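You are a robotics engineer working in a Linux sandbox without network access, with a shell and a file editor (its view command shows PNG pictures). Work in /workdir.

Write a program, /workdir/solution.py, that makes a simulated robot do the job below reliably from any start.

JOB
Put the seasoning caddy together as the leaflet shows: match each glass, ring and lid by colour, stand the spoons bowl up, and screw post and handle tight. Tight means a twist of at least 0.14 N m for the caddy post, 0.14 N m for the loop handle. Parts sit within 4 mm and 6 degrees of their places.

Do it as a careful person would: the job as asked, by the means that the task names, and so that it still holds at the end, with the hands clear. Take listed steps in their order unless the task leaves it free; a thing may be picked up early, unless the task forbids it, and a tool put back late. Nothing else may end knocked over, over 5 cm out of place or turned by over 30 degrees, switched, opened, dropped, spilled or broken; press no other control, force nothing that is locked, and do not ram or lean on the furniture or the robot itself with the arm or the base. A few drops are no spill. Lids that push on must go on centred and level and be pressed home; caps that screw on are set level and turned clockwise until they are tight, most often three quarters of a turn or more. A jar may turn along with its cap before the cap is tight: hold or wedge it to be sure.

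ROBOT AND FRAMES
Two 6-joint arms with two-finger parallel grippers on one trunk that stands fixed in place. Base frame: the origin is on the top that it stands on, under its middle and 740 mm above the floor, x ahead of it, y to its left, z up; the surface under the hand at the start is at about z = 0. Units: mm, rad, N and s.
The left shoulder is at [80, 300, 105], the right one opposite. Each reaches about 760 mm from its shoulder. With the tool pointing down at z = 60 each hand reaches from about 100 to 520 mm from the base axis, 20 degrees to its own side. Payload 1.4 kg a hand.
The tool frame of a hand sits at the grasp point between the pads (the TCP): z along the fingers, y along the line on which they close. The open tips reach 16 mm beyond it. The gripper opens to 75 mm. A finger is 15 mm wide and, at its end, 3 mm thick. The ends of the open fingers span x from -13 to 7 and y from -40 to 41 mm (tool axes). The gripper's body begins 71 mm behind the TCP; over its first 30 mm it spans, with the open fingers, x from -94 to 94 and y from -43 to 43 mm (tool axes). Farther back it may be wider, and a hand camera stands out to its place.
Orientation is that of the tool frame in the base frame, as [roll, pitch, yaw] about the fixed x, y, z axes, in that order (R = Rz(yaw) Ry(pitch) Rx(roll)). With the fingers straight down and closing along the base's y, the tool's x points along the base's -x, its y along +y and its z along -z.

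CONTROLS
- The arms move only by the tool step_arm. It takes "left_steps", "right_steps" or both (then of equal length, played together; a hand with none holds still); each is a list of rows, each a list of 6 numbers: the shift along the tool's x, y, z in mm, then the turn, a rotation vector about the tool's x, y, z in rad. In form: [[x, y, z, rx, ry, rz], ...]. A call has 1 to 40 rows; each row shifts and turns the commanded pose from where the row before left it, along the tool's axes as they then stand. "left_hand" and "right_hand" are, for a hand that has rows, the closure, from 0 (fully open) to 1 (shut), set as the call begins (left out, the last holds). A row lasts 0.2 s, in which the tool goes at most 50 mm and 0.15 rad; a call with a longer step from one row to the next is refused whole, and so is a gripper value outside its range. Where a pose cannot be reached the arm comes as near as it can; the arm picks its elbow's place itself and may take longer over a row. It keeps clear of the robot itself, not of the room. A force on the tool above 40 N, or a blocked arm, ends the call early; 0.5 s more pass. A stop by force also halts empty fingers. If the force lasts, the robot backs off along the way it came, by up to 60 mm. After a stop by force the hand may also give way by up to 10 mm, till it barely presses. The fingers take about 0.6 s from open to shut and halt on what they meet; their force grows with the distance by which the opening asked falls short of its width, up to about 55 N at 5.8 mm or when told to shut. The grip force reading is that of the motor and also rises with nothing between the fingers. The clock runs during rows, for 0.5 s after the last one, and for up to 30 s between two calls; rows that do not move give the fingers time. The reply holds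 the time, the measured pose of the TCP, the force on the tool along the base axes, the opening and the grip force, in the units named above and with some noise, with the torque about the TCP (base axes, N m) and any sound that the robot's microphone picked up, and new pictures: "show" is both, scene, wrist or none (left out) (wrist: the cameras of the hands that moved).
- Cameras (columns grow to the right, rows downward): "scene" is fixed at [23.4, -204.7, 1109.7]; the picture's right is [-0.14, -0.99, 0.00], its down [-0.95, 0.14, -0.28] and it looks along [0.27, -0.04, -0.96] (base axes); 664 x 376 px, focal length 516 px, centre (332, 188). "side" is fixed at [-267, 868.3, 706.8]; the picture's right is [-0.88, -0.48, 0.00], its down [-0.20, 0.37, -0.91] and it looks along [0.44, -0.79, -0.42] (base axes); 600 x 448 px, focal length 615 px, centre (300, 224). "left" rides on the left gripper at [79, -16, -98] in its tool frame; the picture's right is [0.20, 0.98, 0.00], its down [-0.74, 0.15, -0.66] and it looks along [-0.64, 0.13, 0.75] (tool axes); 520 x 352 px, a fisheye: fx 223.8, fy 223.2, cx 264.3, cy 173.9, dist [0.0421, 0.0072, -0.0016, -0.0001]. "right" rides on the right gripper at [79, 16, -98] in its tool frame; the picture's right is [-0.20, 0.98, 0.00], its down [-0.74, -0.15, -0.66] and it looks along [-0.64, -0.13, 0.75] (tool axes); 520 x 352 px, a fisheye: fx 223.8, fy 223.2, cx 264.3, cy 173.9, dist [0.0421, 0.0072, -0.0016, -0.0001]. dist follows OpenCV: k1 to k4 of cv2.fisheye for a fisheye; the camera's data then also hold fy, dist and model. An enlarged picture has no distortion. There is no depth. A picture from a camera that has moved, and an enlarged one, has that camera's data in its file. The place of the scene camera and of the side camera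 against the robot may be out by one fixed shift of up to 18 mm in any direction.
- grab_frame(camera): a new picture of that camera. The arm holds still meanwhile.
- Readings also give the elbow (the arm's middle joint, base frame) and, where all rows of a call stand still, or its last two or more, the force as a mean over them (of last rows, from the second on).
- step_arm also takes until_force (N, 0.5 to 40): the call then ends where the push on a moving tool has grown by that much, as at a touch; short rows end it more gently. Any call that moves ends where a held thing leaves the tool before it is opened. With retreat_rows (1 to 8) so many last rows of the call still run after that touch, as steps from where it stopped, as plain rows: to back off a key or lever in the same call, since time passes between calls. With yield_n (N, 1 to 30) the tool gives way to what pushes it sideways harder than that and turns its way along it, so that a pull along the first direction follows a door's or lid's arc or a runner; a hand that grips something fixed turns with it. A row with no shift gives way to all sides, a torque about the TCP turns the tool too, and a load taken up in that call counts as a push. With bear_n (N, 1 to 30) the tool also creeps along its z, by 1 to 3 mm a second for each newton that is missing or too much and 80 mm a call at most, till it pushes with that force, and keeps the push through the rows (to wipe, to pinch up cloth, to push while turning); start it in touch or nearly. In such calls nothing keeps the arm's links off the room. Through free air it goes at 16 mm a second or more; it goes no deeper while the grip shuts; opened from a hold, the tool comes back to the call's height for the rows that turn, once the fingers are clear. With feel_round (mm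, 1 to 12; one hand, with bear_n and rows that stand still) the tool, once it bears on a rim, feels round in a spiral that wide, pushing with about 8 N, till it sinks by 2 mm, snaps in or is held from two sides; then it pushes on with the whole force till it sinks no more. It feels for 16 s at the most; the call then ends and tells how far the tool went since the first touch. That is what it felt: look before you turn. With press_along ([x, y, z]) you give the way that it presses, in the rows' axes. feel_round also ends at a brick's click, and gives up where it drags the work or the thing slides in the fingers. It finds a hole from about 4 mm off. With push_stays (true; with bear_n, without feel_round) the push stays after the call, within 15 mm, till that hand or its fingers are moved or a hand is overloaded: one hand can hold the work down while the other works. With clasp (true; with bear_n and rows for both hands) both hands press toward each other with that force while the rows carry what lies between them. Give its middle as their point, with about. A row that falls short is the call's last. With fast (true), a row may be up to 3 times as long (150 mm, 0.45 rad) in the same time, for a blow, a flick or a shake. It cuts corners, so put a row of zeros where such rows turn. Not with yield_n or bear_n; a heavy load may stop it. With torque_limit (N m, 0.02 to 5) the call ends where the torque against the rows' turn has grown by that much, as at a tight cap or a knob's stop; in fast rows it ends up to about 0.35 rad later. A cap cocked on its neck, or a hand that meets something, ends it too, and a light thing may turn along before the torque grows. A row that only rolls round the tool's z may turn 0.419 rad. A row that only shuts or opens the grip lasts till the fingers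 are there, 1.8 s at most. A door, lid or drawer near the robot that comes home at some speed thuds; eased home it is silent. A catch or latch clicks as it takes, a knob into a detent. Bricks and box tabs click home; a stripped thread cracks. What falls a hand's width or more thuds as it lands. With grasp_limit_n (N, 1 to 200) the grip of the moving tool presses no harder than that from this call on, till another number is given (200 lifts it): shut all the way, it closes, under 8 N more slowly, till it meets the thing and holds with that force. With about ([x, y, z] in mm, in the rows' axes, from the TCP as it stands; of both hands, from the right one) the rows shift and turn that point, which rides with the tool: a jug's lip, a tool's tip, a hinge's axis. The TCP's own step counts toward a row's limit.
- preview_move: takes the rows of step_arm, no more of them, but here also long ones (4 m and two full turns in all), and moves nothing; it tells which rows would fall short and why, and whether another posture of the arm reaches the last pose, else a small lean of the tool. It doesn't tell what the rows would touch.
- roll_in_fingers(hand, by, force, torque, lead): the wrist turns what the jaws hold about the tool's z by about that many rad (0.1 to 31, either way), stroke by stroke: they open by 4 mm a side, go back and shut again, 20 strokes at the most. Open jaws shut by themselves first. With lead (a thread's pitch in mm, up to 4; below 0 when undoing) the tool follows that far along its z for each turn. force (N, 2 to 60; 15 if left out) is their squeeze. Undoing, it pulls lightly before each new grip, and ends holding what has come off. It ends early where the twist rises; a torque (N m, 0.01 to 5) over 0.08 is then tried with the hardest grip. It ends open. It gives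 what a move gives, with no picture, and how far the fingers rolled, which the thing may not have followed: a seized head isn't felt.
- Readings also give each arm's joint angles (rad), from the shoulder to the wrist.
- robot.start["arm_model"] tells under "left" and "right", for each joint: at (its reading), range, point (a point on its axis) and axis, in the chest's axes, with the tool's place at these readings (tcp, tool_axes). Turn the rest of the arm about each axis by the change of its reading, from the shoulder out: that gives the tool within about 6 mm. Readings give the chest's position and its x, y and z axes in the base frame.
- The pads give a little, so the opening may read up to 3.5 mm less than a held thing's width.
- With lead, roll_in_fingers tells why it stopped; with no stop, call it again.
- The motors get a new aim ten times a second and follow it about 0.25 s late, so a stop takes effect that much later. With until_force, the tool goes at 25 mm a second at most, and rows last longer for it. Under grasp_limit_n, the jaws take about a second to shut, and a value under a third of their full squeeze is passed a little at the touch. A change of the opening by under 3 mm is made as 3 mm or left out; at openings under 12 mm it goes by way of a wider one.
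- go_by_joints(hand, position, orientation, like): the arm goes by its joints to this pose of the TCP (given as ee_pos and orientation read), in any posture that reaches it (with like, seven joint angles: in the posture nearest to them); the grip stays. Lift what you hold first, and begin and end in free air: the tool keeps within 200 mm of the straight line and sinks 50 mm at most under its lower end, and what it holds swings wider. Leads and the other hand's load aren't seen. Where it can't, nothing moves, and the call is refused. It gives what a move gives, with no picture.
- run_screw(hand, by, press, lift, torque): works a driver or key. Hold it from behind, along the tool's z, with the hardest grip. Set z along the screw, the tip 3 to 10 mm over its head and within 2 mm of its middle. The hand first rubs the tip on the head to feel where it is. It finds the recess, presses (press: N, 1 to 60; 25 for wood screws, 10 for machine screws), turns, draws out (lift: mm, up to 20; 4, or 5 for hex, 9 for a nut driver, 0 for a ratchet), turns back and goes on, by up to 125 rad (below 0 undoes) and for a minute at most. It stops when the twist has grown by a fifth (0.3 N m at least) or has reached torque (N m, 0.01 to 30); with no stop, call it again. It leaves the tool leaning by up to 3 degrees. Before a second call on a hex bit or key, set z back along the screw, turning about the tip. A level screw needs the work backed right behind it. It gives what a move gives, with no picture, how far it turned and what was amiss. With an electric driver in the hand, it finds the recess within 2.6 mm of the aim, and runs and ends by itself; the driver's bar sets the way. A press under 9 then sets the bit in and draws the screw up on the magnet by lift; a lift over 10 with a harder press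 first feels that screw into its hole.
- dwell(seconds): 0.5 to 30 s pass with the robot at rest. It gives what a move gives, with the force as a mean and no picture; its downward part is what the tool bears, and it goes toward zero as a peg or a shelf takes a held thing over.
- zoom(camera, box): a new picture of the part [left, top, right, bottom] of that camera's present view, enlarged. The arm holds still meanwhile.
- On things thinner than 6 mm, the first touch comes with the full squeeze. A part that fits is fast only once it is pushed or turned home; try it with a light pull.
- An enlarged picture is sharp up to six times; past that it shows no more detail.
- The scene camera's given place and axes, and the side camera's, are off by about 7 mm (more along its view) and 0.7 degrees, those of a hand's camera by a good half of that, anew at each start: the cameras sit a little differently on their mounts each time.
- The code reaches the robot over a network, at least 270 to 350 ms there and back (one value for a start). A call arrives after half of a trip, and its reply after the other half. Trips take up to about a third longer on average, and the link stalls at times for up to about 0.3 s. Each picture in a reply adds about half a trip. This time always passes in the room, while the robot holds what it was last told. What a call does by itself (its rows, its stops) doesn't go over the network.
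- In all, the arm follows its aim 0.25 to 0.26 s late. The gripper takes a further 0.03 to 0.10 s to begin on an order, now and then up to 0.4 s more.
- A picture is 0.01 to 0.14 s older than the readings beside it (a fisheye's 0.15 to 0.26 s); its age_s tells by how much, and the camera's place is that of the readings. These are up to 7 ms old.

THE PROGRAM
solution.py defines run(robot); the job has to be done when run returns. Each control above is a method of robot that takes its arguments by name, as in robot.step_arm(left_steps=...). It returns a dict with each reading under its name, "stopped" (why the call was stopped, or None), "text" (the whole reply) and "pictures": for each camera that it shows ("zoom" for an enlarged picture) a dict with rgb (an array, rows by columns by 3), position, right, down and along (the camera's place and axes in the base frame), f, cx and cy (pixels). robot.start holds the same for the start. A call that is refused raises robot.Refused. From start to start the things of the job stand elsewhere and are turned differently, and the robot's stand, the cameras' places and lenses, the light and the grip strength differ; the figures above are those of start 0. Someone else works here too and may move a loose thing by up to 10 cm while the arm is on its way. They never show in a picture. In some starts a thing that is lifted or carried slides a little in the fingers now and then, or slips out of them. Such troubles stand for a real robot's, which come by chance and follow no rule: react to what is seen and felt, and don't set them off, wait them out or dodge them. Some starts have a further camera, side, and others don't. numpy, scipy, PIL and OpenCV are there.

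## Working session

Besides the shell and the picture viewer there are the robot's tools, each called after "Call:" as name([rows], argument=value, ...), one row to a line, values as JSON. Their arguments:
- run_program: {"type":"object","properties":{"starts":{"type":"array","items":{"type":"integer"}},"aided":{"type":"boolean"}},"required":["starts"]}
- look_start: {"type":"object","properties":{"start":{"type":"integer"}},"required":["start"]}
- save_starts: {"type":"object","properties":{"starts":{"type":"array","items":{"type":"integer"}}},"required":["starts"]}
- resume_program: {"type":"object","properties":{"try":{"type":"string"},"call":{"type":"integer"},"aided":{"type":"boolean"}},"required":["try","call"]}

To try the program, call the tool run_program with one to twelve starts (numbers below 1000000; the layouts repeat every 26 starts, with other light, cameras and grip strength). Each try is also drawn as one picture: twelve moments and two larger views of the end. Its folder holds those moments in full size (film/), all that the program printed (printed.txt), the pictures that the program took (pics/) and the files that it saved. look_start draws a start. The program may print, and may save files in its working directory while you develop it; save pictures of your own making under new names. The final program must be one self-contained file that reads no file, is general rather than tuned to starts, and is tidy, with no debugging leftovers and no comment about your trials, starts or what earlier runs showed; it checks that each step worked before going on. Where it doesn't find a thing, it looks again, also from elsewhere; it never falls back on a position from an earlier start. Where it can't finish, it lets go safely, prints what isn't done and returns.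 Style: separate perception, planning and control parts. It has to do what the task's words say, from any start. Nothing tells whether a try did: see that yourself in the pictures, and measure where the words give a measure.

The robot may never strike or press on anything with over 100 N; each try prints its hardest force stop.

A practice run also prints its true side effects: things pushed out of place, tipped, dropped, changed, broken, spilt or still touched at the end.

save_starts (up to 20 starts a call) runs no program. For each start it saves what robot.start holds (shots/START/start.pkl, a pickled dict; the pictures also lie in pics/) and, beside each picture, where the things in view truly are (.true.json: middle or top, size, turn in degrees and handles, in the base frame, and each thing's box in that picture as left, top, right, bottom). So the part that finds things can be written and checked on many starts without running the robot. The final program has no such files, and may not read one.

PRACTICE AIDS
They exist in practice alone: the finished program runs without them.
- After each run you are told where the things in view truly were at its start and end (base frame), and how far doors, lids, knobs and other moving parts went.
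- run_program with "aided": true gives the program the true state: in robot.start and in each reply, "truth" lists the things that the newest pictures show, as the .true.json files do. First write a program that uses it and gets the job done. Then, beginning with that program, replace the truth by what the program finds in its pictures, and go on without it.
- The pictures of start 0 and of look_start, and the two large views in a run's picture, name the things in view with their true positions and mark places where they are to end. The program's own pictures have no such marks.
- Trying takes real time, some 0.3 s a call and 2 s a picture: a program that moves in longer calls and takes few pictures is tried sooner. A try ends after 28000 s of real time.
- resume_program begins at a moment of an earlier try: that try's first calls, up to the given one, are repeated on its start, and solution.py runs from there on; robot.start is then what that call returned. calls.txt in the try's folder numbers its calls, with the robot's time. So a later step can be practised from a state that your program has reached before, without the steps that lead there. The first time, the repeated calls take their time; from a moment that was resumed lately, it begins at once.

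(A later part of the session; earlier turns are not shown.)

```bash
cd /workdir && cat src/50_plan.py
```

```text
# ======================================================================================
# Planning: clearance, grasps and routes
# ======================================================================================

JOINT_MARGIN, TIPS_UPRIGHT, OVERTURNED = 2.5 * DEG, 68 * DEG, 120 * DEG


def column(*steps):
    """A stack of cylinders, each given by its radius and the height of its top."""
    bottoms = [0] + [top for _, top in steps]
    corners = [corner for (radius, top), bottom in zip(steps, bottoms)
               for corner in ((radius, bottom), (radius, top))]
    return Lathe([(*corner, HAND) for corner in [(0, 0), *corners, (0, bottoms[-1])]])


# The room that the robot keeps free round its trunk and round the base of each arm.
ROBOT_PARTS = [(Shape(column((58, 60), (35, 600))), np.eye(4))] + [
    (Shape(column((69, 118), (42, 220)), box(64, 224, 63, HAND)), shift(3) @ shift(*arm.base[:2]))
    for arm in KINEMATICS.values()]


def hand_spheres(opening):
    """Centres (tool axes) and radii of spheres that fill the fingers, palm, wrist and camera."""
    spheres, table = [], np.array(FINGER[::-1], float)
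    for z in (14.5, 10, 5, -1, -8, -16, -25, -34, -43, -52):
        near, far, thick, thin = (np.interp(z, table[:, 0], values) for values in table.T[1:])
        for share in np.linspace(0, 1, 2 + int((near - far) / 11)):
            radius = (thick + share * (thin - thick)) / 2
            x = near - radius + share * (far - near + 2 * radius)
            spheres += [(x, side * (opening / 2 + radius), z, radius) for side in (-1, 1)]
    spheres += [(x, y, -79, 12) for x in np.linspace(-83, -3, 6) for y in np.linspace(-32, 32, 5)]
    spheres += [(x, y, -62, 9) for x in np.linspace(-84, -2, 6)
                for y in np.linspace(-1, 1, 4) * max(opening / 2 + 16, 23)]
    spheres += [(-44, 0, z, 36) for z in (-105, -135, -165)] + [(-82, 0, -98, 20)]
    spheres += [(x, 0, -112, 14) for x in (5, 25, 45, 62)] + [(85, y, -105, 21) for y in (-16, 16)]
    spheres = np.array(spheres, float)
    return spheres[:, :3], spheres[:, 3]


def gaps(centres, radii, obstacles, enough=40.0):
    """For each row of spheres, the least gap to the obstacles, up to enough."""
    gap = np.full(centres.shape[:-1], enough)
    radii = np.broadcast_to(radii, gap.shape)
    for shape, pose in obstacles:
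        near = norm(centres - apply(pose, shape.centre)) < shape.radius + radii + enough
        if near.any():
            distance = shape.distance(apply(inverse(pose), centres[near])) - radii[near]
            gap[near] = np.minimum(gap[near], distance)
    return gap.min(axis=-1)


def heading_of(tool):
    return np.arctan2(-tool[..., 0, 1], tool[..., 1, 1])


def tilt_of(tool):
    return np.arctan2(-tool[..., 2, 0], -tool[..., 2, 2])


def grip_pose(place, heading, tilt):
    """Tool pose that has the finger ends at a place."""
    return shift(*place) @ attitude(heading, tilt) @ shift(*-GRIP_POINT)


@dataclass
class Grip:
    """A way to take a part: at which of its points, how wide it is there, and, unless it is
    round, along which direction of its own the hand heads. Only in a square grip does the
    part's axis lie along the pads. lift keeps the fingertips off the table, and barred is a range
    of tilts against the axis at which the fingers would shut on a wider piece of the part."""
    point: tuple
    width: float
    along: tuple = None
    penalty: float = 0.0
    square: bool = True
    lift: float = 0.0
    barred: tuple = (0.0, 0.0)

    @property
    def pick_opening(self):
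        return min(75.0, self.width + 22)

    @property
    def release_opening(self):
        return min(75.0, self.width + 9)

    def place(self, pose):
        """Where the finger ends go for a part at this pose."""
        return apply(pose, self.point) + [0, 0, self.lift]

    def overhang(self, part, pose):
        """How far a part at this pose stands up between the fingers."""
        return apply(pose, part.shape.points)[:, 2].max() - self.place(pose)[2]

    def headings(self, pose):
        """The two headings that suit a part at this pose, or None if all do."""
        if self.along is None:
            return None
        return bearing_of(pose[:3, :3] @ self.along) + np.array([0, math.pi])


@dataclass
class Seat:
    """Where a part belongs: its place on a base (None: the table), how deep it goes in, its play
    there, what to look at to find the place, and how closely the part has to be lined up with it.
    It is pushed home with a force or let go for the last of the way, the drop."""
    base: Thing
    place: tuple
    depth: float
    play: np.ndarray
    landmarks: tuple
    tolerance: float = 0.9
    push: float = 5.0
    drop: float = 0.0
    threaded: bool = False
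    attitude: np.ndarray = None

    @property
    def position(self):
        return np.array(self.place, float) if self.base is None else apply(self.base.pose, self.place)

    def pose(self, spin=0.0, height=0.0):
        """The part's pose on the seat, turned and raised; without an attitude it is upright."""
        rest = np.eye(4) if self.attitude is None else self.attitude
        return shift(*self.position + [0, 0, height]) @ turn("z", spin) @ rest

    @property
    def rights_part(self):
        """Whether a part is let go here at a slant from which it tips upright."""
        return is_lying(self.pose()) and slant_of(self.pose()) < TIPS_UPRIGHT + 1e-3

    @property
    def outcome(self):
        """The pose in which a part comes to rest here."""
        return shift(*self.position) if self.rights_part else self.pose()

    def holds(self, part):
        """Whether the part has been seen to sit here; on a thread it may yet stand proud."""
        offset = part.pose[:3, 3] - self.position
        return (part.sure and part.parent is self.base and norm(offset[:2]) < 3.5
                and -4.0 < offset[2] < 2.5 + THREAD_START * self.threaded
                and slant_of(part.pose) < 5.5 * DEG)

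    def spin_cost(self, spin):
        return 8 * wrap(spin)**2 * (self.attitude is not None)

    def lifts(self):
        """Heights over the seat through which the hand has to bring the part straight down."""
        return np.linspace(self.drop, max(self.depth + 10, self.drop + 30), 4)


@dataclass
class Pick:
    """How one hand is to take a part."""
    hand: str
    grip: Grip
    heading: float
    tilt: float
    cost: float = 0.0


@dataclass
class Swing:
    """The range of headings through which a hand can turn a part, clockwise from first to last,
    and how it can come down on the part and rise from it."""
    tilt: float
    first: float
    last: float
    entry: Pick


@dataclass
class Step:
    """One part to fit: where it goes, how hard it is gripped, and how, standing or lying.
    tried holds the picks so far, and offers counts the tries at the seat since the last pick."""
    part: Thing
    seat: Seat
    squeeze: float
    standing: list
    lying: list = None
    tried: list = field(default_factory=list)
    offers: int = 0
    done: bool = False

    def grips(self, pose):
        return self.lying if self.lying and is_lying(pose) else self.standing


OWN_X, OWN_Y, OWN_Z = np.eye(3)
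GLASS_GRIPS = (
    [Grip((0, 0, 58), 54)],
    [Grip((0, 0, height), 53.5, OWN_Z, abs(height - 46) / 8) for height in (46, 58, 34, 22)])
LID_GRIPS = ([Grip((0, 0, 22), 19)], [Grip((0, 0, 8.5), 57, OWN_Z, lift=-3.0)])
POST_GRIPS = (
    [Grip((0, 0, 32), 22), Grip((0, 0, 44), 22, penalty=3.0)],
    [Grip((0, 0, height), 22, OWN_Z, abs(height - 32) / 5) for height in (32, 42, 22, 12)]
    + [Grip((0, 0, 32), POST_TOP, OWN_X, 3.0, square=False)])
HANDLE_GRIPS = (
    [Grip((0, 0, 41), 58, OWN_Y), Grip((0, 0, 41), 9, OWN_X, 1.0)],
    [Grip((0, 0, LOOP_CENTRE), 58, OWN_Z, lift=1.5)]
    + [Grip(apply(shift(z=LOOP_CENTRE) @ wire, 24.4 * OWN_Z), 9.5, wire[:3, 0], square=False, lift=1.5)
       for wire in turn("y", np.arange(-2, 3) * 45 * DEG)])
SPOON_GRIPS = (
    [Grip((0, 0, 65), 8.7, turn("z", askew * DEG)[:3, 0], (askew / 25)**2)
     for askew in (0, -18, 18, -34, 34)],
    [Grip((0, 0, height), 8.7, OWN_Z, (52 - height) / 8, lift=4.7, barred=(-20 * DEG, 52 * DEG))
     for height in (52, 36, 20)])


def leaflet_steps(world):
    """The steps in the leaflet's order. Of like parts, those go first that have to go farthest
    from the arm beside them, so that the hand need not reach over the others."""
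    foot, frame, post = world.foot, world.frame, world.post
    caddy = (frame, foot)

    def nearness(part, place):
        base = KINEMATICS["right" if part.pose[1, 3] < 0 else "left"].base[:2]
        return -norm(foot.pose[:2, 3] + frame.pose[:2, :2] @ place - base)

    def in_turn(parts):
        return sorted(RINGS, key=lambda colour: nearness(parts[colour], RINGS[colour]))

    seat = Seat(foot, (0, 0, FOOT_TOP), STUD_TOP - FOOT_TOP, spread(0.2, 0, 0, 2 * DEG), (foot,),
                attitude=turn("z", yaw_of(frame.pose)))
    yield Step(frame, seat, 45, [Grip((0, 0, 43.5), 27)])

    seat = Seat(foot, (0, 0, FOOT_TOP + HUB_TOP), 12, spread(0.2, 0.6, 0.3 * DEG, 0), caddy,
                threaded=True)
    yield Step(post, seat, 45, *POST_GRIPS)

    for colour in in_turn(world.glasses):
        seat = Seat(frame, (*RINGS[colour], 0), RING_TOP, spread(0.6, 0), caddy, tolerance=1.2)
        yield Step(world.glasses[colour], seat, 35, *GLASS_GRIPS)

    for colour in in_turn(world.lids):
        glass = world.glasses[colour]
        seat = Seat(glass, (0, 0, GLASS_TOP - PLUG_DEPTH), PLUG_DEPTH, spread(0.3, 0.6, 0.6 * DEG, 0),
                    (*caddy, glass), push=10)
        yield Step(world.lids[colour], seat, 30, *LID_GRIPS)

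    seat = Seat(post, (0, 0, POST_SHOULDER), 12, spread(0.2, 0.6, 0.6 * DEG, 3 * DEG), (*caddy, post),
                threaded=True)
    yield Step(world.handle, seat, 45, *HANDLE_GRIPS)

    for spoon, tube in zip(sorted(world.spoons, key=lambda spoon: -norm(spoon.pose[:2, 3])),
                           sorted(TUBES, key=lambda tube: nearness(world.rack, tube))):
        seat = Seat(frame, (*tube, TUBE_FLOOR), TUBE_TOP - TUBE_FLOOR,
                    spread(0.4, 0.4, 1.2 * DEG, 8 * DEG), (*world.lids.values(), *caddy), drop=20)
        yield Step(spoon, seat, 25, *SPOON_GRIPS)


class Planner:
    """Judges tool poses by reach and clearance in the world as it is estimated."""

    TILT_STEP = 5 * DEG
    TILTS = np.arange(-11, 19) * TILT_STEP
    SPINS = np.arange(-36, 36) * 5 * DEG
    RADII = ((0, 800), (0, 420), (0, 330), (230, 800), (0, 240))

    def __init__(self, world):
        self.world = world

    def obstacles(self, *without):
        """All that stands about, apart from things in a hand."""
        return [(thing.shape, thing.pose) for thing in self.world.things
                if thing.found and thing not in without and thing.chain()[-1].parent is None]

    def joints(self, hand, poses):
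        """Joint angles as the arm would read them."""
        return KINEMATICS[hand].joints(poses) - self.world.tools[hand].errors[:6]

    def reach(self, hand, poses):
        return KINEMATICS[hand].margin(self.joints(hand, poses))

    def within_limits(self, hand, poses):
        """The poses, with the wrist swung out and drawn in as far as the limits demand."""
        kinematics = KINEMATICS[hand]
        joints = kinematics.limited(kinematics.tool(self.joints(hand, poses)), 0.8 * JOINT_MARGIN)
        return kinematics.tool(joints + self.world.tools[hand].errors[:6])

    def clearance(self, hand, poses, opening, obstacles, load=None):
        """Least gap of hand, forearm and load (a thing in the hand) at each of the tool poses.
        The robot keeps clear of itself by its readings, so that gap is reckoned from these too."""
        kinematics = KINEMATICS[hand]
        centres, radii = hand_spheres(opening)
        may_touch_table = 10.0 * (centres[:, 2] > 0)
        if load is not None:
            centres = np.vstack([centres, apply(load.local, load.shape.points[::2])])
        radii = np.r_[radii, np.full(len(centres) - len(radii), 2.0), [42] * 5]

        def spheres(joints):
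            links = kinematics.links(joints)
            elbow, wrist, knuckle = (links[k][..., :3, 3] for k in (2, 3, 4))
            arm = [wrist + share * (elbow - wrist) for share in (0, 0.2, 0.4)]
            arm += [(knuckle + wrist) / 2, knuckle + 45 * links[3][..., :3, 0]]
            return np.concatenate([apply(links[-1], centres), np.stack(arm, axis=-2)], axis=-2)

        true, read = spheres(kinematics.joints(poses)), spheres(self.joints(hand, poses))
        table = true[..., 2] - radii + np.pad(may_touch_table, (0, len(radii) - len(may_touch_table)))
        own = np.minimum(gaps(read, radii, ROBOT_PARTS, 22.0), gaps(true, radii, ROBOT_PARTS, 16.0) + 6)
        return np.min([table.min(axis=-1), gaps(true, radii, obstacles), 2 * own - 2], axis=0)

    def costs(self, hand, poses, opening, lifts, obstacles, own=(), lenient=False):
        """Cost of each tool pose, from which the hand has to rise by the lifts and should be able
        to rise farther. own are the obstacles that the open fingers may pass closely."""
        margin, grace = (0.3 * JOINT_MARGIN, 2.0) if lenient else (JOINT_MARGIN, 0.0)
        raised = shift(z=np.reshape(lifts, (-1,) + (1,) * (poses.ndim - 2))) @ poses
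        reach = self.reach(hand, raised).min(axis=0)
        usable, gap = reach > margin, np.full(reach.shape, np.inf)
        for level in raised:
            if usable.any():
                here = self.clearance(hand, level[usable], opening, obstacles) + grace
                gap[usable] = np.minimum(here, gap[usable])
                usable &= gap > 1.0
        if own and usable.any():
            centres, radii = hand_spheres(opening + 30)
            gap[usable] = np.minimum(gap[usable], gaps(apply(poses[usable], centres), radii, own) + 4)
        roll, tilt = self.joints(hand, poses)[..., 5], tilt_of(poses)
        cramped = np.maximum(margin - self.reach(hand, shift(z=45) @ raised[-1]), 0)
        cost = (30 / np.maximum(gap, 0.1) + 8 * DEG / np.maximum(reach, 1e-3) + 12 * cramped
                + 0.5 * roll**2 + 4 * (tilt - 15 * DEG)**2 + 40 * np.maximum(tilt - 50 * DEG, 0)**2)
        return np.where(usable & (gap > 1.0), cost, np.inf)

    def headings(self, hand, place):
        return KINEMATICS[hand].bearing(place) + np.arange(-11, 12) * 10 * DEG

    def stances(self, hand, place, headings, *details):
        """Cost of each tilt (rows) and heading (columns) for having the finger ends at a place."""
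        return self.costs(hand, grip_pose(place, headings[None], self.TILTS[:, None]), *details)

    # ---- picking and placing ----------------------------------------------------------

    def pick(self, step, pose, seat, tried=(), lenient=False):
        """The best way to take a part at this pose so that the same hand can bring it to a seat,
        or None. Ways that were tried before are shunned."""
< truncated lines 338-345 >
..., min(grip.overhang(part, pose) + 12, 40), 3)
            own = [(part.shape, pose)] if grip.square else []
            taking = self.stances(hand, source, headings, grip.pick_opening, lifts, obstacles, own, lenient)
            if not np.isfinite(taking).any():
                continue
            placing = self.stances(hand, target, ends, grip.release_opening, seat.lifts(), obstacles)
            for row, index in np.argwhere(np.isfinite(taking)):
                heading, tilt = headings[index], self.TILTS[row]
                leaning = math.cos(heading - bearing_of(pose[:3, 2]))
                later = row + round(leaning * righting / self.TILT_STEP)
                if not 0 <= later < len(self.TILTS) or (
                        grip.barred[0] < tilt + leaning * slant_of(pose) < grip.barred[1]):
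                    continue
                spins = ends - heading - yaw_of(goal) + yaw_of(pose)
                cost = taking[row, index] + (placing[later] + seat.spin_cost(spins)).min() + grip.penalty
                cost += sum(5 * math.exp(-(wrap(heading - old.heading)**2 + (tilt - old.tilt)**2) / 0.2)
                            for old in tried if old.hand == hand)
                if cost < (np.inf if best is None else best.cost):
                    best = Pick(hand, grip, heading, tilt, cost)
        return best

    def onward_cost(self, step, spot):
        """Cost of bringing a part on from a spot on the table; an overturned one has to be righted first."""
        overturned = slant_of(spot.outcome) > OVERTURNED
        goal = replace(spot, attitude=turn("z", yaw_of(spot.outcome)) @ step.part.slanted(TIPS_UPRIGHT))
        pick = self.pick(step, spot.outcome, goal if overturned else step.seat)
        return np.inf if pick is None else pick.cost - 3 * (not overturned)

    def plan(self, step):
        """How to take a part, and where to bring it: to its seat or, if that is too awkward, to a
        spot on the table from which it can go on. None if there is no way."""
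        part, best, least = step.part, None, np.inf
        for lenient in (False, True):
            for seat in itertools.chain([step.seat], self.table_seats(part)):
                pick = self.pick(step, part.pose, seat, step.tried, lenient)
                cost = np.inf if pick is None else pick.cost
                if seat is not step.seat and cost < least:
                    cost += self.onward_cost(step, seat)
                if cost < least:
                    best, least = (pick, seat), cost
                if least < (15 if is_lying(part.pose) else 60):
                    break
            if best:
                break
        return best

    def spin(self, hand, load, grip, seat):
        """The best turn about the vertical at which the hand can bring its load to a seat, or None."""
        costs = self.costs(hand, seat.pose(self.SPINS) @ inverse(load.local), grip.release_opening,
                           seat.lifts(), self.obstacles(), lenient=True) + seat.spin_cost(self.SPINS)
        while np.isfinite(costs.min()):
            spin = self.SPINS[costs.argmin()]
            hover = self.hover(hand, load, seat, spin)
            if self._best_path(hand, self.world.tools[hand].pose, hover, load) is not None:
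                return spin
            costs[np.abs(wrap(self.SPINS - spin)) < 30 * DEG] = np.inf
        return None

    def table_seats(self, part):
        """Some free spots on the table, the handiest first, each with the ways in which a part
        can be set down there. An overturned part is turned just so far that it tips upright."""
        spots = grid((190, 390), np.clip(self.world.table_span(), -360, 361), 40.0) + [0, 0, 20]
        room = gaps(spots[:, None], part.shape.radius, self.obstacles(part) + ROBOT_PARTS, 70.0)
        out = np.min([norm(spots[:, :2] - arm.base[:2]) for arm in KINEMATICS.values()], axis=0)
        worth = room - 0.2 * np.abs(out - 270) - 0.05 * norm(spots - part.pose[:3, 3])
        worth[room < 20] = -np.inf
        attitudes = [] if part.shape is SPOON else [None]
        if part.lying and is_lying(part.pose):
            for slant in (TIPS_UPRIGHT, part.lying) if part.lying > OVERTURNED else (part.lying,):
                attitudes += list(turn("z", np.arange(4) * math.pi / 2) @ part.slanted(slant))
        for _ in range(6):
            spot = spots[worth.argmax()] * [1, 1, 0]
            for rest in attitudes if np.isfinite(worth.max()) else ():
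                yield Seat(None, tuple(spot), 0.0, ON_TABLE, (), tolerance=5.0, attitude=rest)
            worth[norm(spots[:, :2] - spot[:2]) < 110] = -np.inf

    def swing(self, part, grips, nearby):
        """The best way to turn a seated part; a hand that is nearby is preferred."""
        obstacles, best, best_worth = self.obstacles(part), None, -np.inf
        loose = Grip(grips[0].point, max(grip.width for grip in grips))
        place, is_round = loose.place(part.pose), grips[0].along is None
        for hand in HANDS:
            headings = self.headings(hand, place)
            entries = self.stances(hand, place, headings, loose.pick_opening, (0, 20, 45, 65), obstacles)
            row, index = np.unravel_index(entries.argmin(), entries.shape)
            entry = Pick(hand, loose, headings[index], self.TILTS[row], entries.min())
            turning = self.stances(hand, place, headings, loose.pick_opening, (-6, 6), obstacles)
            for tilt, usable in zip(self.TILTS, np.isfinite(turning + entry.cost)):
                run = np.flatnonzero(usable)
                for run in np.split(run, np.flatnonzero(np.diff(run) > 1) + 1) if usable[index] else ():
                    sweep = headings[run[-1]] - headings[run[0]]
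                    used = min(sweep if is_round else (sweep + 1e-6) // (math.pi / 2) * math.pi / 2, math.pi)
                    worth = used + 0.3 * (sweep - used) - 1.5 * (abs(tilt) + tilt**2) + 0.25 * (hand in nearby)
                    if index in run and used > 40 * DEG and worth > best_worth:
                        middle = (headings[run[-1]] + headings[run[0]]) / 2
                        best, best_worth = Swing(tilt, middle + used / 2, middle - used / 2, entry), worth
        if best is None:
            raise Trouble(f"no hand can turn the {part.name}")
        return best

    # ---- routes -----------------------------------------------------------------------

    @staticmethod
    def _sweep(hand, start, end, height, radius, veer):
        """Poses that rise from start, swing round the arm's base at a height, keeping within a
        range of radii, and come down to end; and how far along the way each of them is.
        With veer, the path runs that far to the side between its ends."""
        kinematics, corners = KINEMATICS[hand], []
        for pose in (start, end):
            bearing = kinematics.bearing(pose[:3, 3])
            corners.append([bearing, norm(pose[:2, 3] - kinematics.base[:2]), pose[2, 3],
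                            bearing + wrap(heading_of(pose) - bearing)])
        (bearing_a, out_a, z_a, heading_a), (bearing_b, out_b, z_b, heading_b) = corners
        high_a, high_b = max(z_a, height), max(z_b, height)
        stops = np.array([(0, out_a, z_a, 0), (0, out_a, min(high_a, z_a + 30), 0),
                          (0, np.clip(out_a, *radius), high_a, veer), (1, np.clip(out_b, *radius), high_b, veer),
                          (1, out_b, min(high_b, z_b + 30), 0), (1, out_b, z_b, 0)])
        swing = abs(bearing_b - bearing_a) * max(out_a, out_b) + 200 * abs(heading_b - heading_a)
        tilting = step_between(start, turn("z", heading_a - heading_b) @ end) * [0, 0, 0, 1, 1, 1]
        length = np.r_[0, np.cumsum(norm(np.diff(stops, axis=0) * [swing + 200 * norm(tilting), 1, 1, 1]))]
        along = np.unique(np.r_[np.linspace(0, length[-1], 2 + int(length[-1] / 15)), length])
        share, out, z, aside = (np.interp(along, length, values) for values in stops.T)
        bearing = bearing_a + share * (bearing_b - bearing_a) + aside / out
        poses = turn("z", share * (heading_b - heading_a)) @ start @ twist(np.outer(share, tilting))
        poses[:, :3, 3] = np.c_[kinematics.base[0] + out * np.cos(bearing),
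                                kinematics.base[1] + out * np.sin(bearing), z]
        return poses, along

    def _best_path(self, hand, start, end, load):
        """The lowest path that keeps well clear and does not tip a filled load, or None."""
        obstacles, opening = self.obstacles(), self.world.openings[hand]
        at_start, at_end = self.clearance(hand, np.array([start, end]), opening, obstacles, load)
        least_reach = min(1 * DEG, self.reach(hand, np.array([start, end])).min() - 0.1 * DEG)
        best, best_lack, lowest = None, 45.0, min(start[2, 3], end[2, 3])
        heights = np.arange(lowest, max(320, lowest + 1), 20)
        for veer, height, radius in itertools.product((0, -70, 70, -140, 140), heights, self.RADII):
            lack = 0.02 * (height - lowest) + 5.0 * bool(veer) + 0.01 * abs(veer)
            if lack >= best_lack:
                continue
            poses, along = self._sweep(hand, start, end, height, radius, veer)
            poses[1:-1] = self.within_limits(hand, poses[1:-1])
            if load in self.world.glasses.values() and not is_lying(load.pose):
                tipping = math.acos(min((poses @ load.local)[:, 2, 2].min(), 1))
                lack += max(tipping / DEG - 12, 0) if tipping < 28 * DEG else np.inf
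            if lack >= best_lack or self.reach(hand, poses).min() < least_reach:
                continue
            gap = self.clearance(hand, poses, opening, obstacles, load)
            wanted, needed = (np.minimum(at_start + slope * along, at_end + slope * (along[-1] - along))
                              .clip(max=most) for slope, most in ((0.3, 26), (0.05, 8)))
            lack += max(0.0, (wanted - 1 - gap).max())
            if lack < best_lack and (gap > needed - 3).all():
                best, best_lack = poses, lack
        return best

    def route(self, hand, start, end, load=None):
        path = self._best_path(hand, start, end, load)
        if path is None:
            raise Trouble(f"no clear way for the {hand} arm")
        return path

    def clearest(self, hand, poses, opening, load=None):
        """The first of these poses that leaves ample room, or else the roomiest."""
        poses = self.within_limits(hand, poses)
        gap = self.clearance(hand, poses, opening, self.obstacles(), load)
        gap[self.reach(hand, poses) < 1 * DEG] = -np.inf
        return poses[(np.minimum(gap, 22) - 0.3 * np.arange(len(gap))).argmax()]

    def lookout(self, hand, pose, opening, distance):
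        """A clear pose drawn back from this one, from which the camera sees the same place."""
        shares = np.array([0.7, 0.5, 0.3, 0.0, 0.0])
        lifts = distance * np.array([0.5, 0.65, 0.8, 1.0, 0.4])
        return self.clearest(hand, shift(z=lifts) @ pose @ shift(z=-distance * shares), opening)

    def hover(self, hand, load, seat, spin):
        """A clear pose for the load a little over its seat, out from the middle of the caddy."""
        outward = (seat.position - self.world.foot.pose[:3, 3]) * [1, 1, 0]
        outward = outward / max(norm(outward), 40.0)
        offsets = [out * outward + [0, 0, seat.depth + up] for up in (24, 40, 60) for out in (0, 9, 18)]
        poses = shift(*np.transpose(offsets)) @ seat.pose(spin) @ inverse(load.local)
        return self.clearest(hand, poses, self.world.openings[hand], load)

    def rise(self, hand, pose, load):
        """A path straight up until hand and load are in the clear."""
        poses = self.within_limits(hand, shift(z=np.arange(0, 111, 10)) @ pose)
        gap = self.clearance(hand, poses, self.world.openings[hand], self.obstacles(), load)
        least = 3 if load is None else 0
        return poses[:least + 1 + np.minimum(gap[least:], 20).argmax()]

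    def aside(self, hand, pose, load):
        """A pose at this height, as far round from the caddy as the table goes."""
        kinematics = KINEMATICS[hand]
        base, out = kinematics.base, norm(pose[:2, 3] - kinematics.base[:2])
        across = np.clip(base[1] - 0.65 * kinematics.sign * out, *self.world.table_span()) - base[1]
        swing = wrap(math.asin(np.clip(across / out, -0.65, 0.65)) - kinematics.bearing(pose[:3, 3]))
        pose = shift(*base) @ turn("z", swing) @ shift(*-base) @ pose
        return self.clearest(hand, shift(z=np.arange(0, 100, 20)) @ pose, self.world.openings[hand], load)

    def overviews(self, hand):
        """Clear tool poses from which the hand's camera sees the whole caddy, from two sides."""
        place = self.world.foot.pose[:3, 3]
        for side in (-1, 1):
            heading = KINEMATICS[hand].bearing(place) + side * 35 * DEG
            poses = shift(*place) @ turn("z", heading) @ shift(-130, 0, np.arange(190, 280, 20))
            yield self.clearest(hand, poses @ attitude(0.0, 20 * DEG), 75.0)

    def outlook(self, part, eyes, nearby):
        """A hand and a clear tool pose from which its camera has a part in full view, from another
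        side than from those eyes; or None. A hand that is nearby is preferred."""
        tilts, options = np.arange(-30, 61, 15)[:, None] * DEG, []
        for hand, distance in itertools.product(HANDS, (110, 150, 200)):
            poses = attitude(self.headings(hand, part.middle)[None, 1::2], tilts)
            poses = (shift(*part.middle) @ poses @ shift(z=-distance)).reshape(-1, 4, 4)
            costs = self.costs(hand, poses, 75.0, (0,), self.obstacles()) + distance / 25 - 4 * (hand in nearby)
            options += [(cost, hand, pose) for cost, pose in zip(costs, poses) if np.isfinite(cost)]
        for _, hand, pose in sorted(options, key=lambda option: option[0]):
            camera = pose @ self.world.cameras[hand].local
            sight, to_camera = unit(camera[:3, 3] - part.middle), inverse(camera)
            if all(sight @ unit(eye - part.middle) < math.cos(35 * DEG) for eye in eyes):
                scene = [(shape, to_camera @ place) for shape, place in self.obstacles(part)]
                depth = cast_rays(scene, apply(to_camera @ part.pose, part.shape.points))[0]
                if np.mean(depth < 0.98) < 0.25:
                    return hand, pose
        return None

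    @staticmethod
    def parking(hand):
        side = -KINEMATICS[hand].sign
        return shift(60, 600 * side, 230) @ attitude(side * math.pi / 2, 25 * DEG)

    def viewpoints(self, hand):
        """Tool poses from which the hand's camera overlooks its part of the table."""
        base, side = KINEMATICS[hand].base, -KINEMATICS[hand].sign
        bearings = side * np.array([35, -45, 0]) * DEG
        places = shift(base[0] + 270 * np.cos(bearings), base[1] + 270 * np.sin(bearings), 220)
        return self.within_limits(hand, places @ attitude(bearings - side * math.pi / 2, -20 * DEG))
```

```bash
cd /workdir && cat devhooks.py && cat exp/peck.py exp/drop.py exp/full.py && cat tmp/edit18.py tmp/t24.py tmp/t18.py && cat sp.sh
```

```text
# ---------------- dev hooks (not part of the final program) ----------------
import pickle, time, os, sys, traceback
np.set_printoptions(precision=2, suppress=True, linewidth=200)
class DevRobot:
    def __init__(s, robot): s.r=robot; s.start=robot.start; s.Refused=robot.Refused; s.n=0; s.truth={}; s.last=robot.start; s.clock=0
    def __getattr__(s, name):
        f=getattr(s.r,name)
        def call(**kw):
            t0=time.time();cpu=t0-DEV.get('t1',t0);s.n+=1; r=f(**kw); s.last=r; c0=s.clock; s.clock=r.get('clock',s.clock);DEV['t1']=time.time()
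            for h in HANDS:
                if h+'_steps' in kw or kw.get('hand')==h:
                    a=DEV['job'].arms[h];rd=read_pose(r,h)
                    info=f"{h} rows {len(kw.get(h+'_steps',[]))} { {k:v for k,v in kw.items() if 'steps' not in k} } pos {rd[:3,3]} lag {rd[:3,3]-a.command[:3,3]} F {r[h+'_contact_force']} M {r[h+'_wrist_torque']} open {r[h+'_opening']}";break
            else: info=kw.get('camera','')
            if name=='step_arm':
                with open('steps.pkl','ab') as g: pickle.dump(dict(n=s.n,hand=h,kw=kw,before=a.command,payload=a.tool.payload,bearing=a.bearing,reply={k:v for k,v in r.items() if k not in('pictures','truth')}),g)
            with open('trace.txt','a') as g: g.write(f"{s.n} {name} clock {s.clock} dt {s.clock-c0:.1f} real {DEV['t1']-t0:.1f} cpu {cpu:.1f} {info}\n")
            for line in r.get('text','').split('\n'):
                if not line.startswith(('left_','right_','clock','chest','truth')) and 'joints allow' not in line and name not in ('zoom','grab_frame'): print(f'   [{s.n}] TEXT',line[:300])
            for k in r:
                if 'sound' in k or 'heard' in k or 'micro' in k: print(f'   [{s.n}] SOUND',k,r[k])
            s.note(r)
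            return r
        return call
    def note(s,r):
        if 'truth' in r and r.get('pictures'): s.truth=r['truth']
DEV={}
def dev_overlay(view,items,others):
    im=view.rgb.copy()
    for shape,pose in items:
        e=visible_edges(view,shape,pose,[o for o in others if o[0] is not shape],5)
        if not len(e.points): continue
        o,w=match_edges(view,e,1.3)
        for p,ww,oo in zip(e.pixels,w,o): cv2.circle(im,tuple(int(v) for v in p*16-8),11,(255,0,255) if ww>.06 and abs(oo)<1.3 else (0,0,0),-1,cv2.LINE_AA,4)
    return im
def dev_truth(thing):
    alias={'red glass':'chilli','white glass':'sugar','yellow glass':'fish','green glass':'vinegar'}
    n=alias.get(thing.name,thing.name.split()[0] if 'spoon ' in thing.name and 'rack' not in thing.name else thing.name)
    ts=[t for t in DEV['robot'].truth if n in t['name']]
    if not ts: return ''
    half={'foot':40,'ring frame':26,'post':32,'loop handle':39}.get(thing.name,38 if 'glass' in thing.name else 14.5 if 'lid' in thing.name else 57.5)
    c=apply(thing.pose,[0,0,half]);t=min(ts,key=lambda t:norm(c-t['centre']))
    return f"T{np.array(t['centre']).astype(int)} y{t['yaw']:.0f} t{t['tilt']:.0f} err{(c-t['centre']).round(1)}"
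_fit_shape=fit_shape
def fit_shape(view,shape,expected,cov,scene):
    f=_fit_shape(view,shape,expected,cov,scene);DEV.setdefault('fits',[]).append((f,expected,cov,scene,shape));return f
_ca=colour_agreement
def colour_agreement(*a):
    v=_ca(*a);DEV.setdefault('cas',[]).append(v);return v
_ta=background_agreement
def background_agreement(*a):
    v=_ta(*a);DEV.setdefault('tas',[]).append(v);return v
_print=print
def print(*a):
    with open('log.txt','a') as f: _print(*a,file=f)
def dev_wrap(name):
    orig=getattr(World,name)
    def wrapped(self,cam,view,thing,*a):
        DEV['fits']=[];DEV['cas']=[];DEV['tas']=[];before=thing.pose;t0=time.time();ok=orig(self,cam,view,thing,*a);n=DEV['robot'].n
        if DEV['fits']:
            f,exp,cov,scene,shape=max(DEV['fits'],key=lambda x:x[0].quality);d=step_between(exp,f.pose)
            print(f"   [{n}] {name} {cam} {thing.name}: {'ok' if ok else 'NO' if ok is False else 'hid'} q",' '.join('%.2f'%x[0].quality for x in DEV['fits']),*(['c',np.array(DEV['cas']),'a',np.array(DEV['tas'])] if DEV['cas'] else []),'d',(thing.pose[:3,:3]@d[:3]).round(1),(d[3:]/DEG).round(1),'m%.0f'%(d@np.linalg.solve(cov,d)),'slant %.1f'%(slant_of(thing.pose)/DEG),dev_truth(thing))
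            if DEV.get('view') is not view: DEV['view']=view;DEV['im']=view.rgb.copy()
            v=View.__new__(View);v.__dict__=dict(view.__dict__,rgb=DEV['im']);DEV['im']=dev_overlay(v,[(shape,f.pose)],scene)
            cv2.imwrite(f'v{n:04d}.jpg',DEV['im'][::-1,::-1,::-1] if cam in HANDS else DEV['im'][...,::-1],[1,88])
            DEV.setdefault('cases',[]).append(dict(n=n,name=thing.name,cam=cam,ok=ok,lens=vars(view.lens),table=view.table,exp=exp,cov=cov,pose=f.pose,q=f.quality,opening=self.openings.get(cam),mount=self.cameras[cam].local,
                camera=self.cameras[cam].pose,reading=self.tools[cam].reading if cam in HANDS else None,poses={t.name:t.pose for t in self.things if t.found},truth=DEV['robot'].truth))
        else: print(f"   [{n}] {name} {cam} {thing.name}: no candidates")
        return ok
    setattr(World,name,wrapped)
dev_wrap('measure');dev_wrap('search')
class DevPickler(pickle.Pickler):
    def persistent_id(s,o):
        if isinstance(o,DevRobot): return ('robot',)
        if isinstance(o,type) and o.__name__ in globals() and globals()[o.__name__] is o: return ('class',o.__name__)
        if isinstance(o,Shape): return ('shape',[t.name for t in DEV['job'].world.things if t.shape is o][0])
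        if isinstance(o,dict) and 'pictures' in o: return ('reply',{k:v for k,v in o.items() if k!='pictures'})
class DevUnpickler(pickle.Unpickler):
    def persistent_load(s,p):
        if p[0]=='robot': return DEV['robot']
        if p[0]=='class': return globals()[p[1]]
        if p[0]=='reply': return p[1]
        if 'fresh' not in DEV: DEV['fresh']=World(type('R',(),{'start':DEV['start0']})())
        return [t.shape for t in DEV['fresh'].things if t.name==p[1]][0]
def checkpoint(label):
    r=DEV['robot'];print(f'== checkpoint {label} at call {r.n}, clock {r.clock}, real {time.time()-DEV["t0"]:.0f}')
    with open(f'ck_{r.n:04d}.pkl','wb') as f:
        pickle.dump((r.n,DEV['start0']),f);DevPickler(f).dump(DEV['job'])
def dev_begin(robot):
    DEV.clear();DEV['robot']=r=DevRobot(robot);DEV['t0']=time.time();DEV['start0']=robot.start
    if RESUME:
        import io,base64,zlib
        f=io.BytesIO(zlib.decompress(base64.b64decode(RESUME)));r.n,DEV['start0']=pickle.load(f);DEV['job']=DevUnpickler(f).load()
    else: DEV['job']=Job(r)
    return DEV['job']
_search=World.search
def saving_search(w,name,view,thing):
    n=DEV['robot'].n
    if thing.found and DEV.get('save',True) and hasattr(DEV['robot'],'clock'):
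        with open(f'search_{n:04d}_{thing.name.replace(" ","")}.pkl','wb') as f:
            pickle.dump((n,DEV['start0']),f);DevPickler(f).dump(DEV['job'])
            pickle.dump(dict(name=name,thing=thing.name,png=cv2.imencode('.png',view.rgb)[1],lens=vars(view.lens),table=view.table,truth=DEV['robot'].truth),f)
    return _search(w,name,view,thing)
World.search=saving_search
def dev_end():
    pickle.dump(DEV.get('cases',[]),open('cases.pkl','wb'));print('real time %.0f'%(time.time()-DEV['t0']))

def dev_around(cls,name,before=None,after=None):
    orig=getattr(cls,name)
    def wrapped(*a,**k):
        if before: before(*a,**k)
        r=orig(*a,**k)
        if after: after(r,*a,**k)
        return r
    setattr(cls,name,wrapped)
def dev_ft(arm): return "force",arm.reply[f"{arm.hand}_contact_force"],"torque",arm.reply[f"{arm.hand}_wrist_torque"]
dev_around(Job,'approach',after=lambda r,j,part,pick:print("grip error",step_between(j.gripping(part,pick),j.arms[pick.hand].pose)))
dev_around(Arm,'close',after=lambda r,arm,force:print("width",r,arm.reply[f"{arm.hand}_finger_force"]))
dev_around(Job,'take',before=lambda j,step,pick:print("pick",step.part.name,pick.hand,np.round(pick.grip.point),pick.grip.width,round(pick.heading/DEG),round(pick.tilt/DEG),round(pick.cost,1)))
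dev_around(Job,'inspect',after=lambda r,j,arm,seat,part:print("offset",part.pose[:3,3]-seat.position,"slant %.1f"%(slant_of(part.pose)/DEG),*dev_ft(arm)[:2]))
dev_around(Arm,'wiggle',before=lambda arm,pose,radius,push:print("WIGGLE",radius))
dev_around(World,'jolted',before=lambda w,thing,grip:print("JOLTED",thing.name))
dev_around(Arm,'relax',before=lambda arm:arm.bearing and print("bearing",*dev_ft(arm)))
dev_around(Job,'stroke',after=lambda r,j,step,swing,*a:print("stroke turned %.0f"%(r[0]/DEG),r[2]))
dev_around(Planner,'swing',after=lambda s,*a:print("swing",s.entry.hand,np.array([s.tilt,s.first,s.last,s.entry.heading,s.entry.tilt])/DEG))
dev_around(Job,'screw',before=lambda j,step:checkpoint("screw"))
def run(robot):
    job=dev_begin(robot)
    try:
        job.begin();w=job.world
        job.perform(job.steps[0]);feed=Job.feed;holding=Job.holding
        def biased(job,arm,seat,spin):
            bias=BIAS.pop(0) if BIAS else 0;ahead=turn('z',heading_of(arm.pose))[:3,0];print('BIAS',bias)
            Job.holding=staticmethod(lambda *a:shift(*bias*ahead)@holding(*a))
            try: arm.settle([job.holding(arm,seat,spin,seat.depth+5)],.9);feed(job,arm,seat,spin)
            finally: Job.holding=staticmethod(holding)
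        Job.feed=biased;BIAS=[-5,4.5,-6.5,3]
        for step in job.steps[-4:]:
            try: checkpoint(step.part.name);job.perform(step)
            except Trouble as t:
                print('FAILED',t);[job.stand_down(a) for a in job.arms.values()]
        for arm in job.arms.values(): job.stand_down(arm)
        checkpoint('end')
    except Exception: print(traceback.format_exc())
    finally: dev_end()
DROP={'ring frame':.75,'glass':.6,'lid':.6,'spoon':.5,'post':.75,'handle':.75};UPTO=99;ATTEMPTS=7
Job.screw=lambda job,step:None
def install_drops(job):
    rng=np.random.default_rng(int(abs(job.world.foot.pose[0,3])*100)%9973)
    left={t.name:sum(p for k,p in DROP.items() if k in t.name)>rng.random() for t in job.world.things}
    follow=Arm.follow
    def hooked(arm,poses,speed=150.,**kw):
        p=arm.load
        if p is not None and speed==100 and not kw and left.get(p.name,0)>0 and not RESUME and len(poses)>8:
            left[p.name]-=1;k=int(1+(len(poses)-7)*rng.random()**2)
            follow(arm,poses[:k+1],speed);arm.load=None
            arm._drive(arm._timed(poses[k:k+4],speed,True),**arm._closure(min(75,arm.opening+14)));arm.open(0.);arm.load=p
            print('DROPPED',p.name,'at',apply(p.pose,p.shape.centre),k,len(poses));checkpoint('dropped '+p.name)
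            raise Trouble('dropped on purpose')
        return follow(arm,poses,speed,**kw)
    Arm.follow=hooked
def run(robot):
    job=dev_begin(robot)
    try:
        try:
            if not RESUME: job.begin()
            install_drops(job);failed=0
            for k,step in enumerate(job.steps):
                if k<=UPTO and not step.done and (step.seat.base is job.world.foot or any(s.done and s.part is step.seat.base for s in job.steps)):
                    checkpoint(f'{k} {step.part.name}')
                    if RESUME and any(a.load is not None for a in job.arms.values()): job.recover(step)
                    try: job.perform(step)
                    except Trouble as t:
                        print('FAILED',t);failed+=1
                        for arm in job.arms.values(): job.stand_down(arm)
                        step.part.sure=True
            if UPTO>=15 and not failed:
                checkpoint('review');job.review()
                for step in job.steps:
                    if not step.done: print('REVIEW FAILED',step.part.name);job.perform(step)
        except Trouble: print(traceback.format_exc())
        for arm in job.arms.values(): job.stand_down(arm)
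        checkpoint('end')
    except Exception: print(traceback.format_exc())
    finally: dev_end()
FIRST,LAST=0,99
def run(robot):
    job=dev_begin(robot)
    try:
        try:
            if not RESUME: job.begin()
            for k,step in enumerate(job.steps):
                if FIRST<=k<=LAST and not step.done:
                    checkpoint(f'{k} {step.part.name}');job.perform(step)
            if LAST>=15:
                checkpoint('review');job.review()
                for step in job.steps:
                    if not step.done: print('REVIEW FAILED',step.part.name);job.perform(step)
        except Trouble: print(traceback.format_exc())
        for arm in job.arms.values(): job.stand_down(arm)
        checkpoint('end')
    except Exception: print(traceback.format_exc())
    finally: dev_end()
from sub import sub
f='src/30_vision.py'
sub(f,'''    inner: np.ndarray
    outer: np.ndarray

''','''    inner: np.ndarray
    outer: np.ndarray

    def shares(self):
        """Weights that give edges of a rare direction, like the end of a stick, their due."""
        weights = 1 / (np.exp(8 * (self.normals @ self.normals.T - 1)).mean(axis=1) + 0.03)
        return weights / weights.sum()

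''')
sub(f,'''    quality is the share of the model's edges that were found. information and pull describe
    the measurement alone, as a Gaussian over steps from the fitted pose."""
    pose: np.ndarray
    quality: float = 0.0
''','''    quality is the share of the model's edges that were found, and merit the same with all their
    directions counting alike. information and pull describe the measurement alone, as a Gaussian
    over steps from the fitted pose."""
    pose: np.ndarray
    quality: float = 0.0
    merit: float = 0.0
''')
sub(f,'''        score = (agreement * contrast / (contrast + 25)).mean(axis=0)
''','''        score = edges.shares() @ (agreement * contrast / (contrast + 25))
''')
sub(f,'''    quality = np.mean((weights > needed) & (np.abs(misfit) < 1.0))
''','''    found = (weights > needed) & (np.abs(misfit) < 1.0)
''')
sub(f,'''    return Fit(pose, quality, information, weighted[:6] @ (offsets - motion @ step))''',
'''    return Fit(pose, found.mean(), edges.shares() @ found, information, weighted[:6] @ (offsets - motion @ step))''')
import pickle,numpy as np,itertools
np.set_printoptions(linewidth=200,precision=2,suppress=True)
R=pickle.load(open('tmp/t23.pkl','rb'));A=np.array([r[0] for r in R]);K=np.array([r[1] for r in R])
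ang,sl=np.abs(np.array(list(itertools.product((0,3,-3,6,-6,9,-9),(0,-2.5,-5,2.5))))).T
ends=A[...,5]/np.maximum(A[...,3],1)
for name,base in (('q',A[...,0]),('merit',A[...,1]),('merit+end',A[...,1]+.3*ends)):
 for pen in(.002,.008):
  v=np.where((ends>.2)&(A[...,0]>.52),base-pen*(ang+sl),-1);k=v.argmax(-1);E=np.take_along_axis(A[...,2],k[...,None],-1)[...,0];none=v.max(-1)<0
  print(name,pen,*[f"   {k}{(K==k).sum()} wrong {((E>2.5)&~none)[K==k].sum(0)} none {none[K==k].sum()}" for k in('close','wide')])
# bench: held spoon pictures; reference = first close look after the lift
exec(open('tmp/ck.py').read())
from multiprocessing import Pool
def shapes():
    s={'foot':FOOT,'ring frame':FRAME,'spoon rack':RACK,'stand':STAND,'leaflet':LEAFLET,'post':POST,'loop handle':HANDLE}
    for n,c in COLOURS.items(): s[n+' lid']=lid_shape(c);s[n+' glass']=glass_shape(c)
    for k in range(4): s[f'spoon {k+1}']=SPOON
    return s
S=shapes()
def gather():
    out=[]
    for run in sorted(glob.glob('runs/02[6-9]*')+glob.glob('runs/03*')):
        if not os.path.exists(run+'/cases.pkl'): continue
        cs=[c for c in pickle.load(open(run+'/cases.pkl','rb')) if c['name'].startswith('spoon') and 'rack' not in c['name'] and c['cam']!='scene']
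        import re
        log=open(run+'/log.txt').read().split('\n');stops=[int(re.search(r'\[(\d+)\]',l).group(1)) for l in log if 'TEXT stopped' in l]
        ref=None
        for c in cs:
            if c['opening']>10: ref=None;continue
            if ref is None or ref['name']!=c['name']: ref=c;c['first']=True
            if ref['q']<0.8: continue
            c['after']=any(ref['n']<s<c['n'] for s in stops);P=c['camera']@ref['pose']
            ts=[t for t in c['truth'] if t['name']=='seasoning spoon']
            if c['after']:
                if not ts: continue
                t=min(ts,key=lambda t:norm(apply(P,[0,0,57.5])-t['centre']))
                if abs(t['tilt']-slant_of(P)/DEG)>1.0 or abs(t['centre'][2]-apply(P,[0,0,57.5])[2])>1.5 or any(f"[{c['n']}] measure" in l and 'foot' in l for l in log): continue
            out.append(dict(c,run=run,ref=ref['pose'],truth=None,first=c is ref))
    return out
def setup(c):
    calls=[int(l.split()[0]) for l in open(c['run']+'/trace.txt') if l.split()[1] in('zoom','grab_frame')]
    fs=sorted((x for x in glob.glob(c['run']+'/pics/*.png') if not os.path.basename(x).startswith('000')),key=lambda x:int(os.path.basename(x).split('_')[0]))
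    if len(fs)!=len(calls): return None,None
    f=[fs[calls.index(c['n'])]]
    rgb=cv2.imread(f[0])[...,::-1].copy();l=c['lens']
    view=View(rgb,Lens(l['focal'],l['centre'],l['size'],l['distortion']),c['table'],c['camera'][2,:3])
    tc=inverse(c['camera']);tool=inverse(c['mount'])
    return view,[(S[n],tc@p) for n,p in c['poses'].items() if n!=c['name']]+[(fingers_shape(c['opening']),tool),(PALM,tool)]
if __name__=='__main__' and len(sys.argv)==1:
    cs=gather();cs=[c for c in cs if setup(c)[0] is not None];pickle.dump(cs,open('tmp/spooncases.pkl','wb'))
    print(len(cs),sum(c['first'] for c in cs))
    for run in sorted({c['run'] for c in cs}):
        print(run,' '.join(('|' if c['first'] else '')+'%d:%.1f'%(c['n'],norm(c['pose'][:3,3]-c['ref'][:3,3])) for c in cs if c['run']==run))
#!/bin/bash
# sp.sh run from_call to_call: spoon lines of a log
awk -v a=$2 -v b=$3 '{ if (match($0,/\[[0-9]+\] /)) n=substr($0,RSTART+1,RLENGTH-3)+0; else if (match($0,/at call [0-9]+/)) n=substr($0,RSTART+8,RLENGTH-8)+0; if (n>=a && n<=b) print }' runs/$1/log.txt | grep -v -E "measure (left|right|scene) (foot|.* lid|spoon rack|ring frame|stand|leaflet): (ok|hid)|the force on the tool changed|^offset|^width|^grip error|SOUND" | sed -E 's/ +/ /g; s/\[ /[/g; s/ \]/]/g; s/measure //; s/ok q/q/; s/ c \[.* a \[[^]]*\]//; s/q ([0-9.]+ ){5,}/q … /' | cut -c1-${W:-150} | uniq -c | sed -E 's/^ +1 //'
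```

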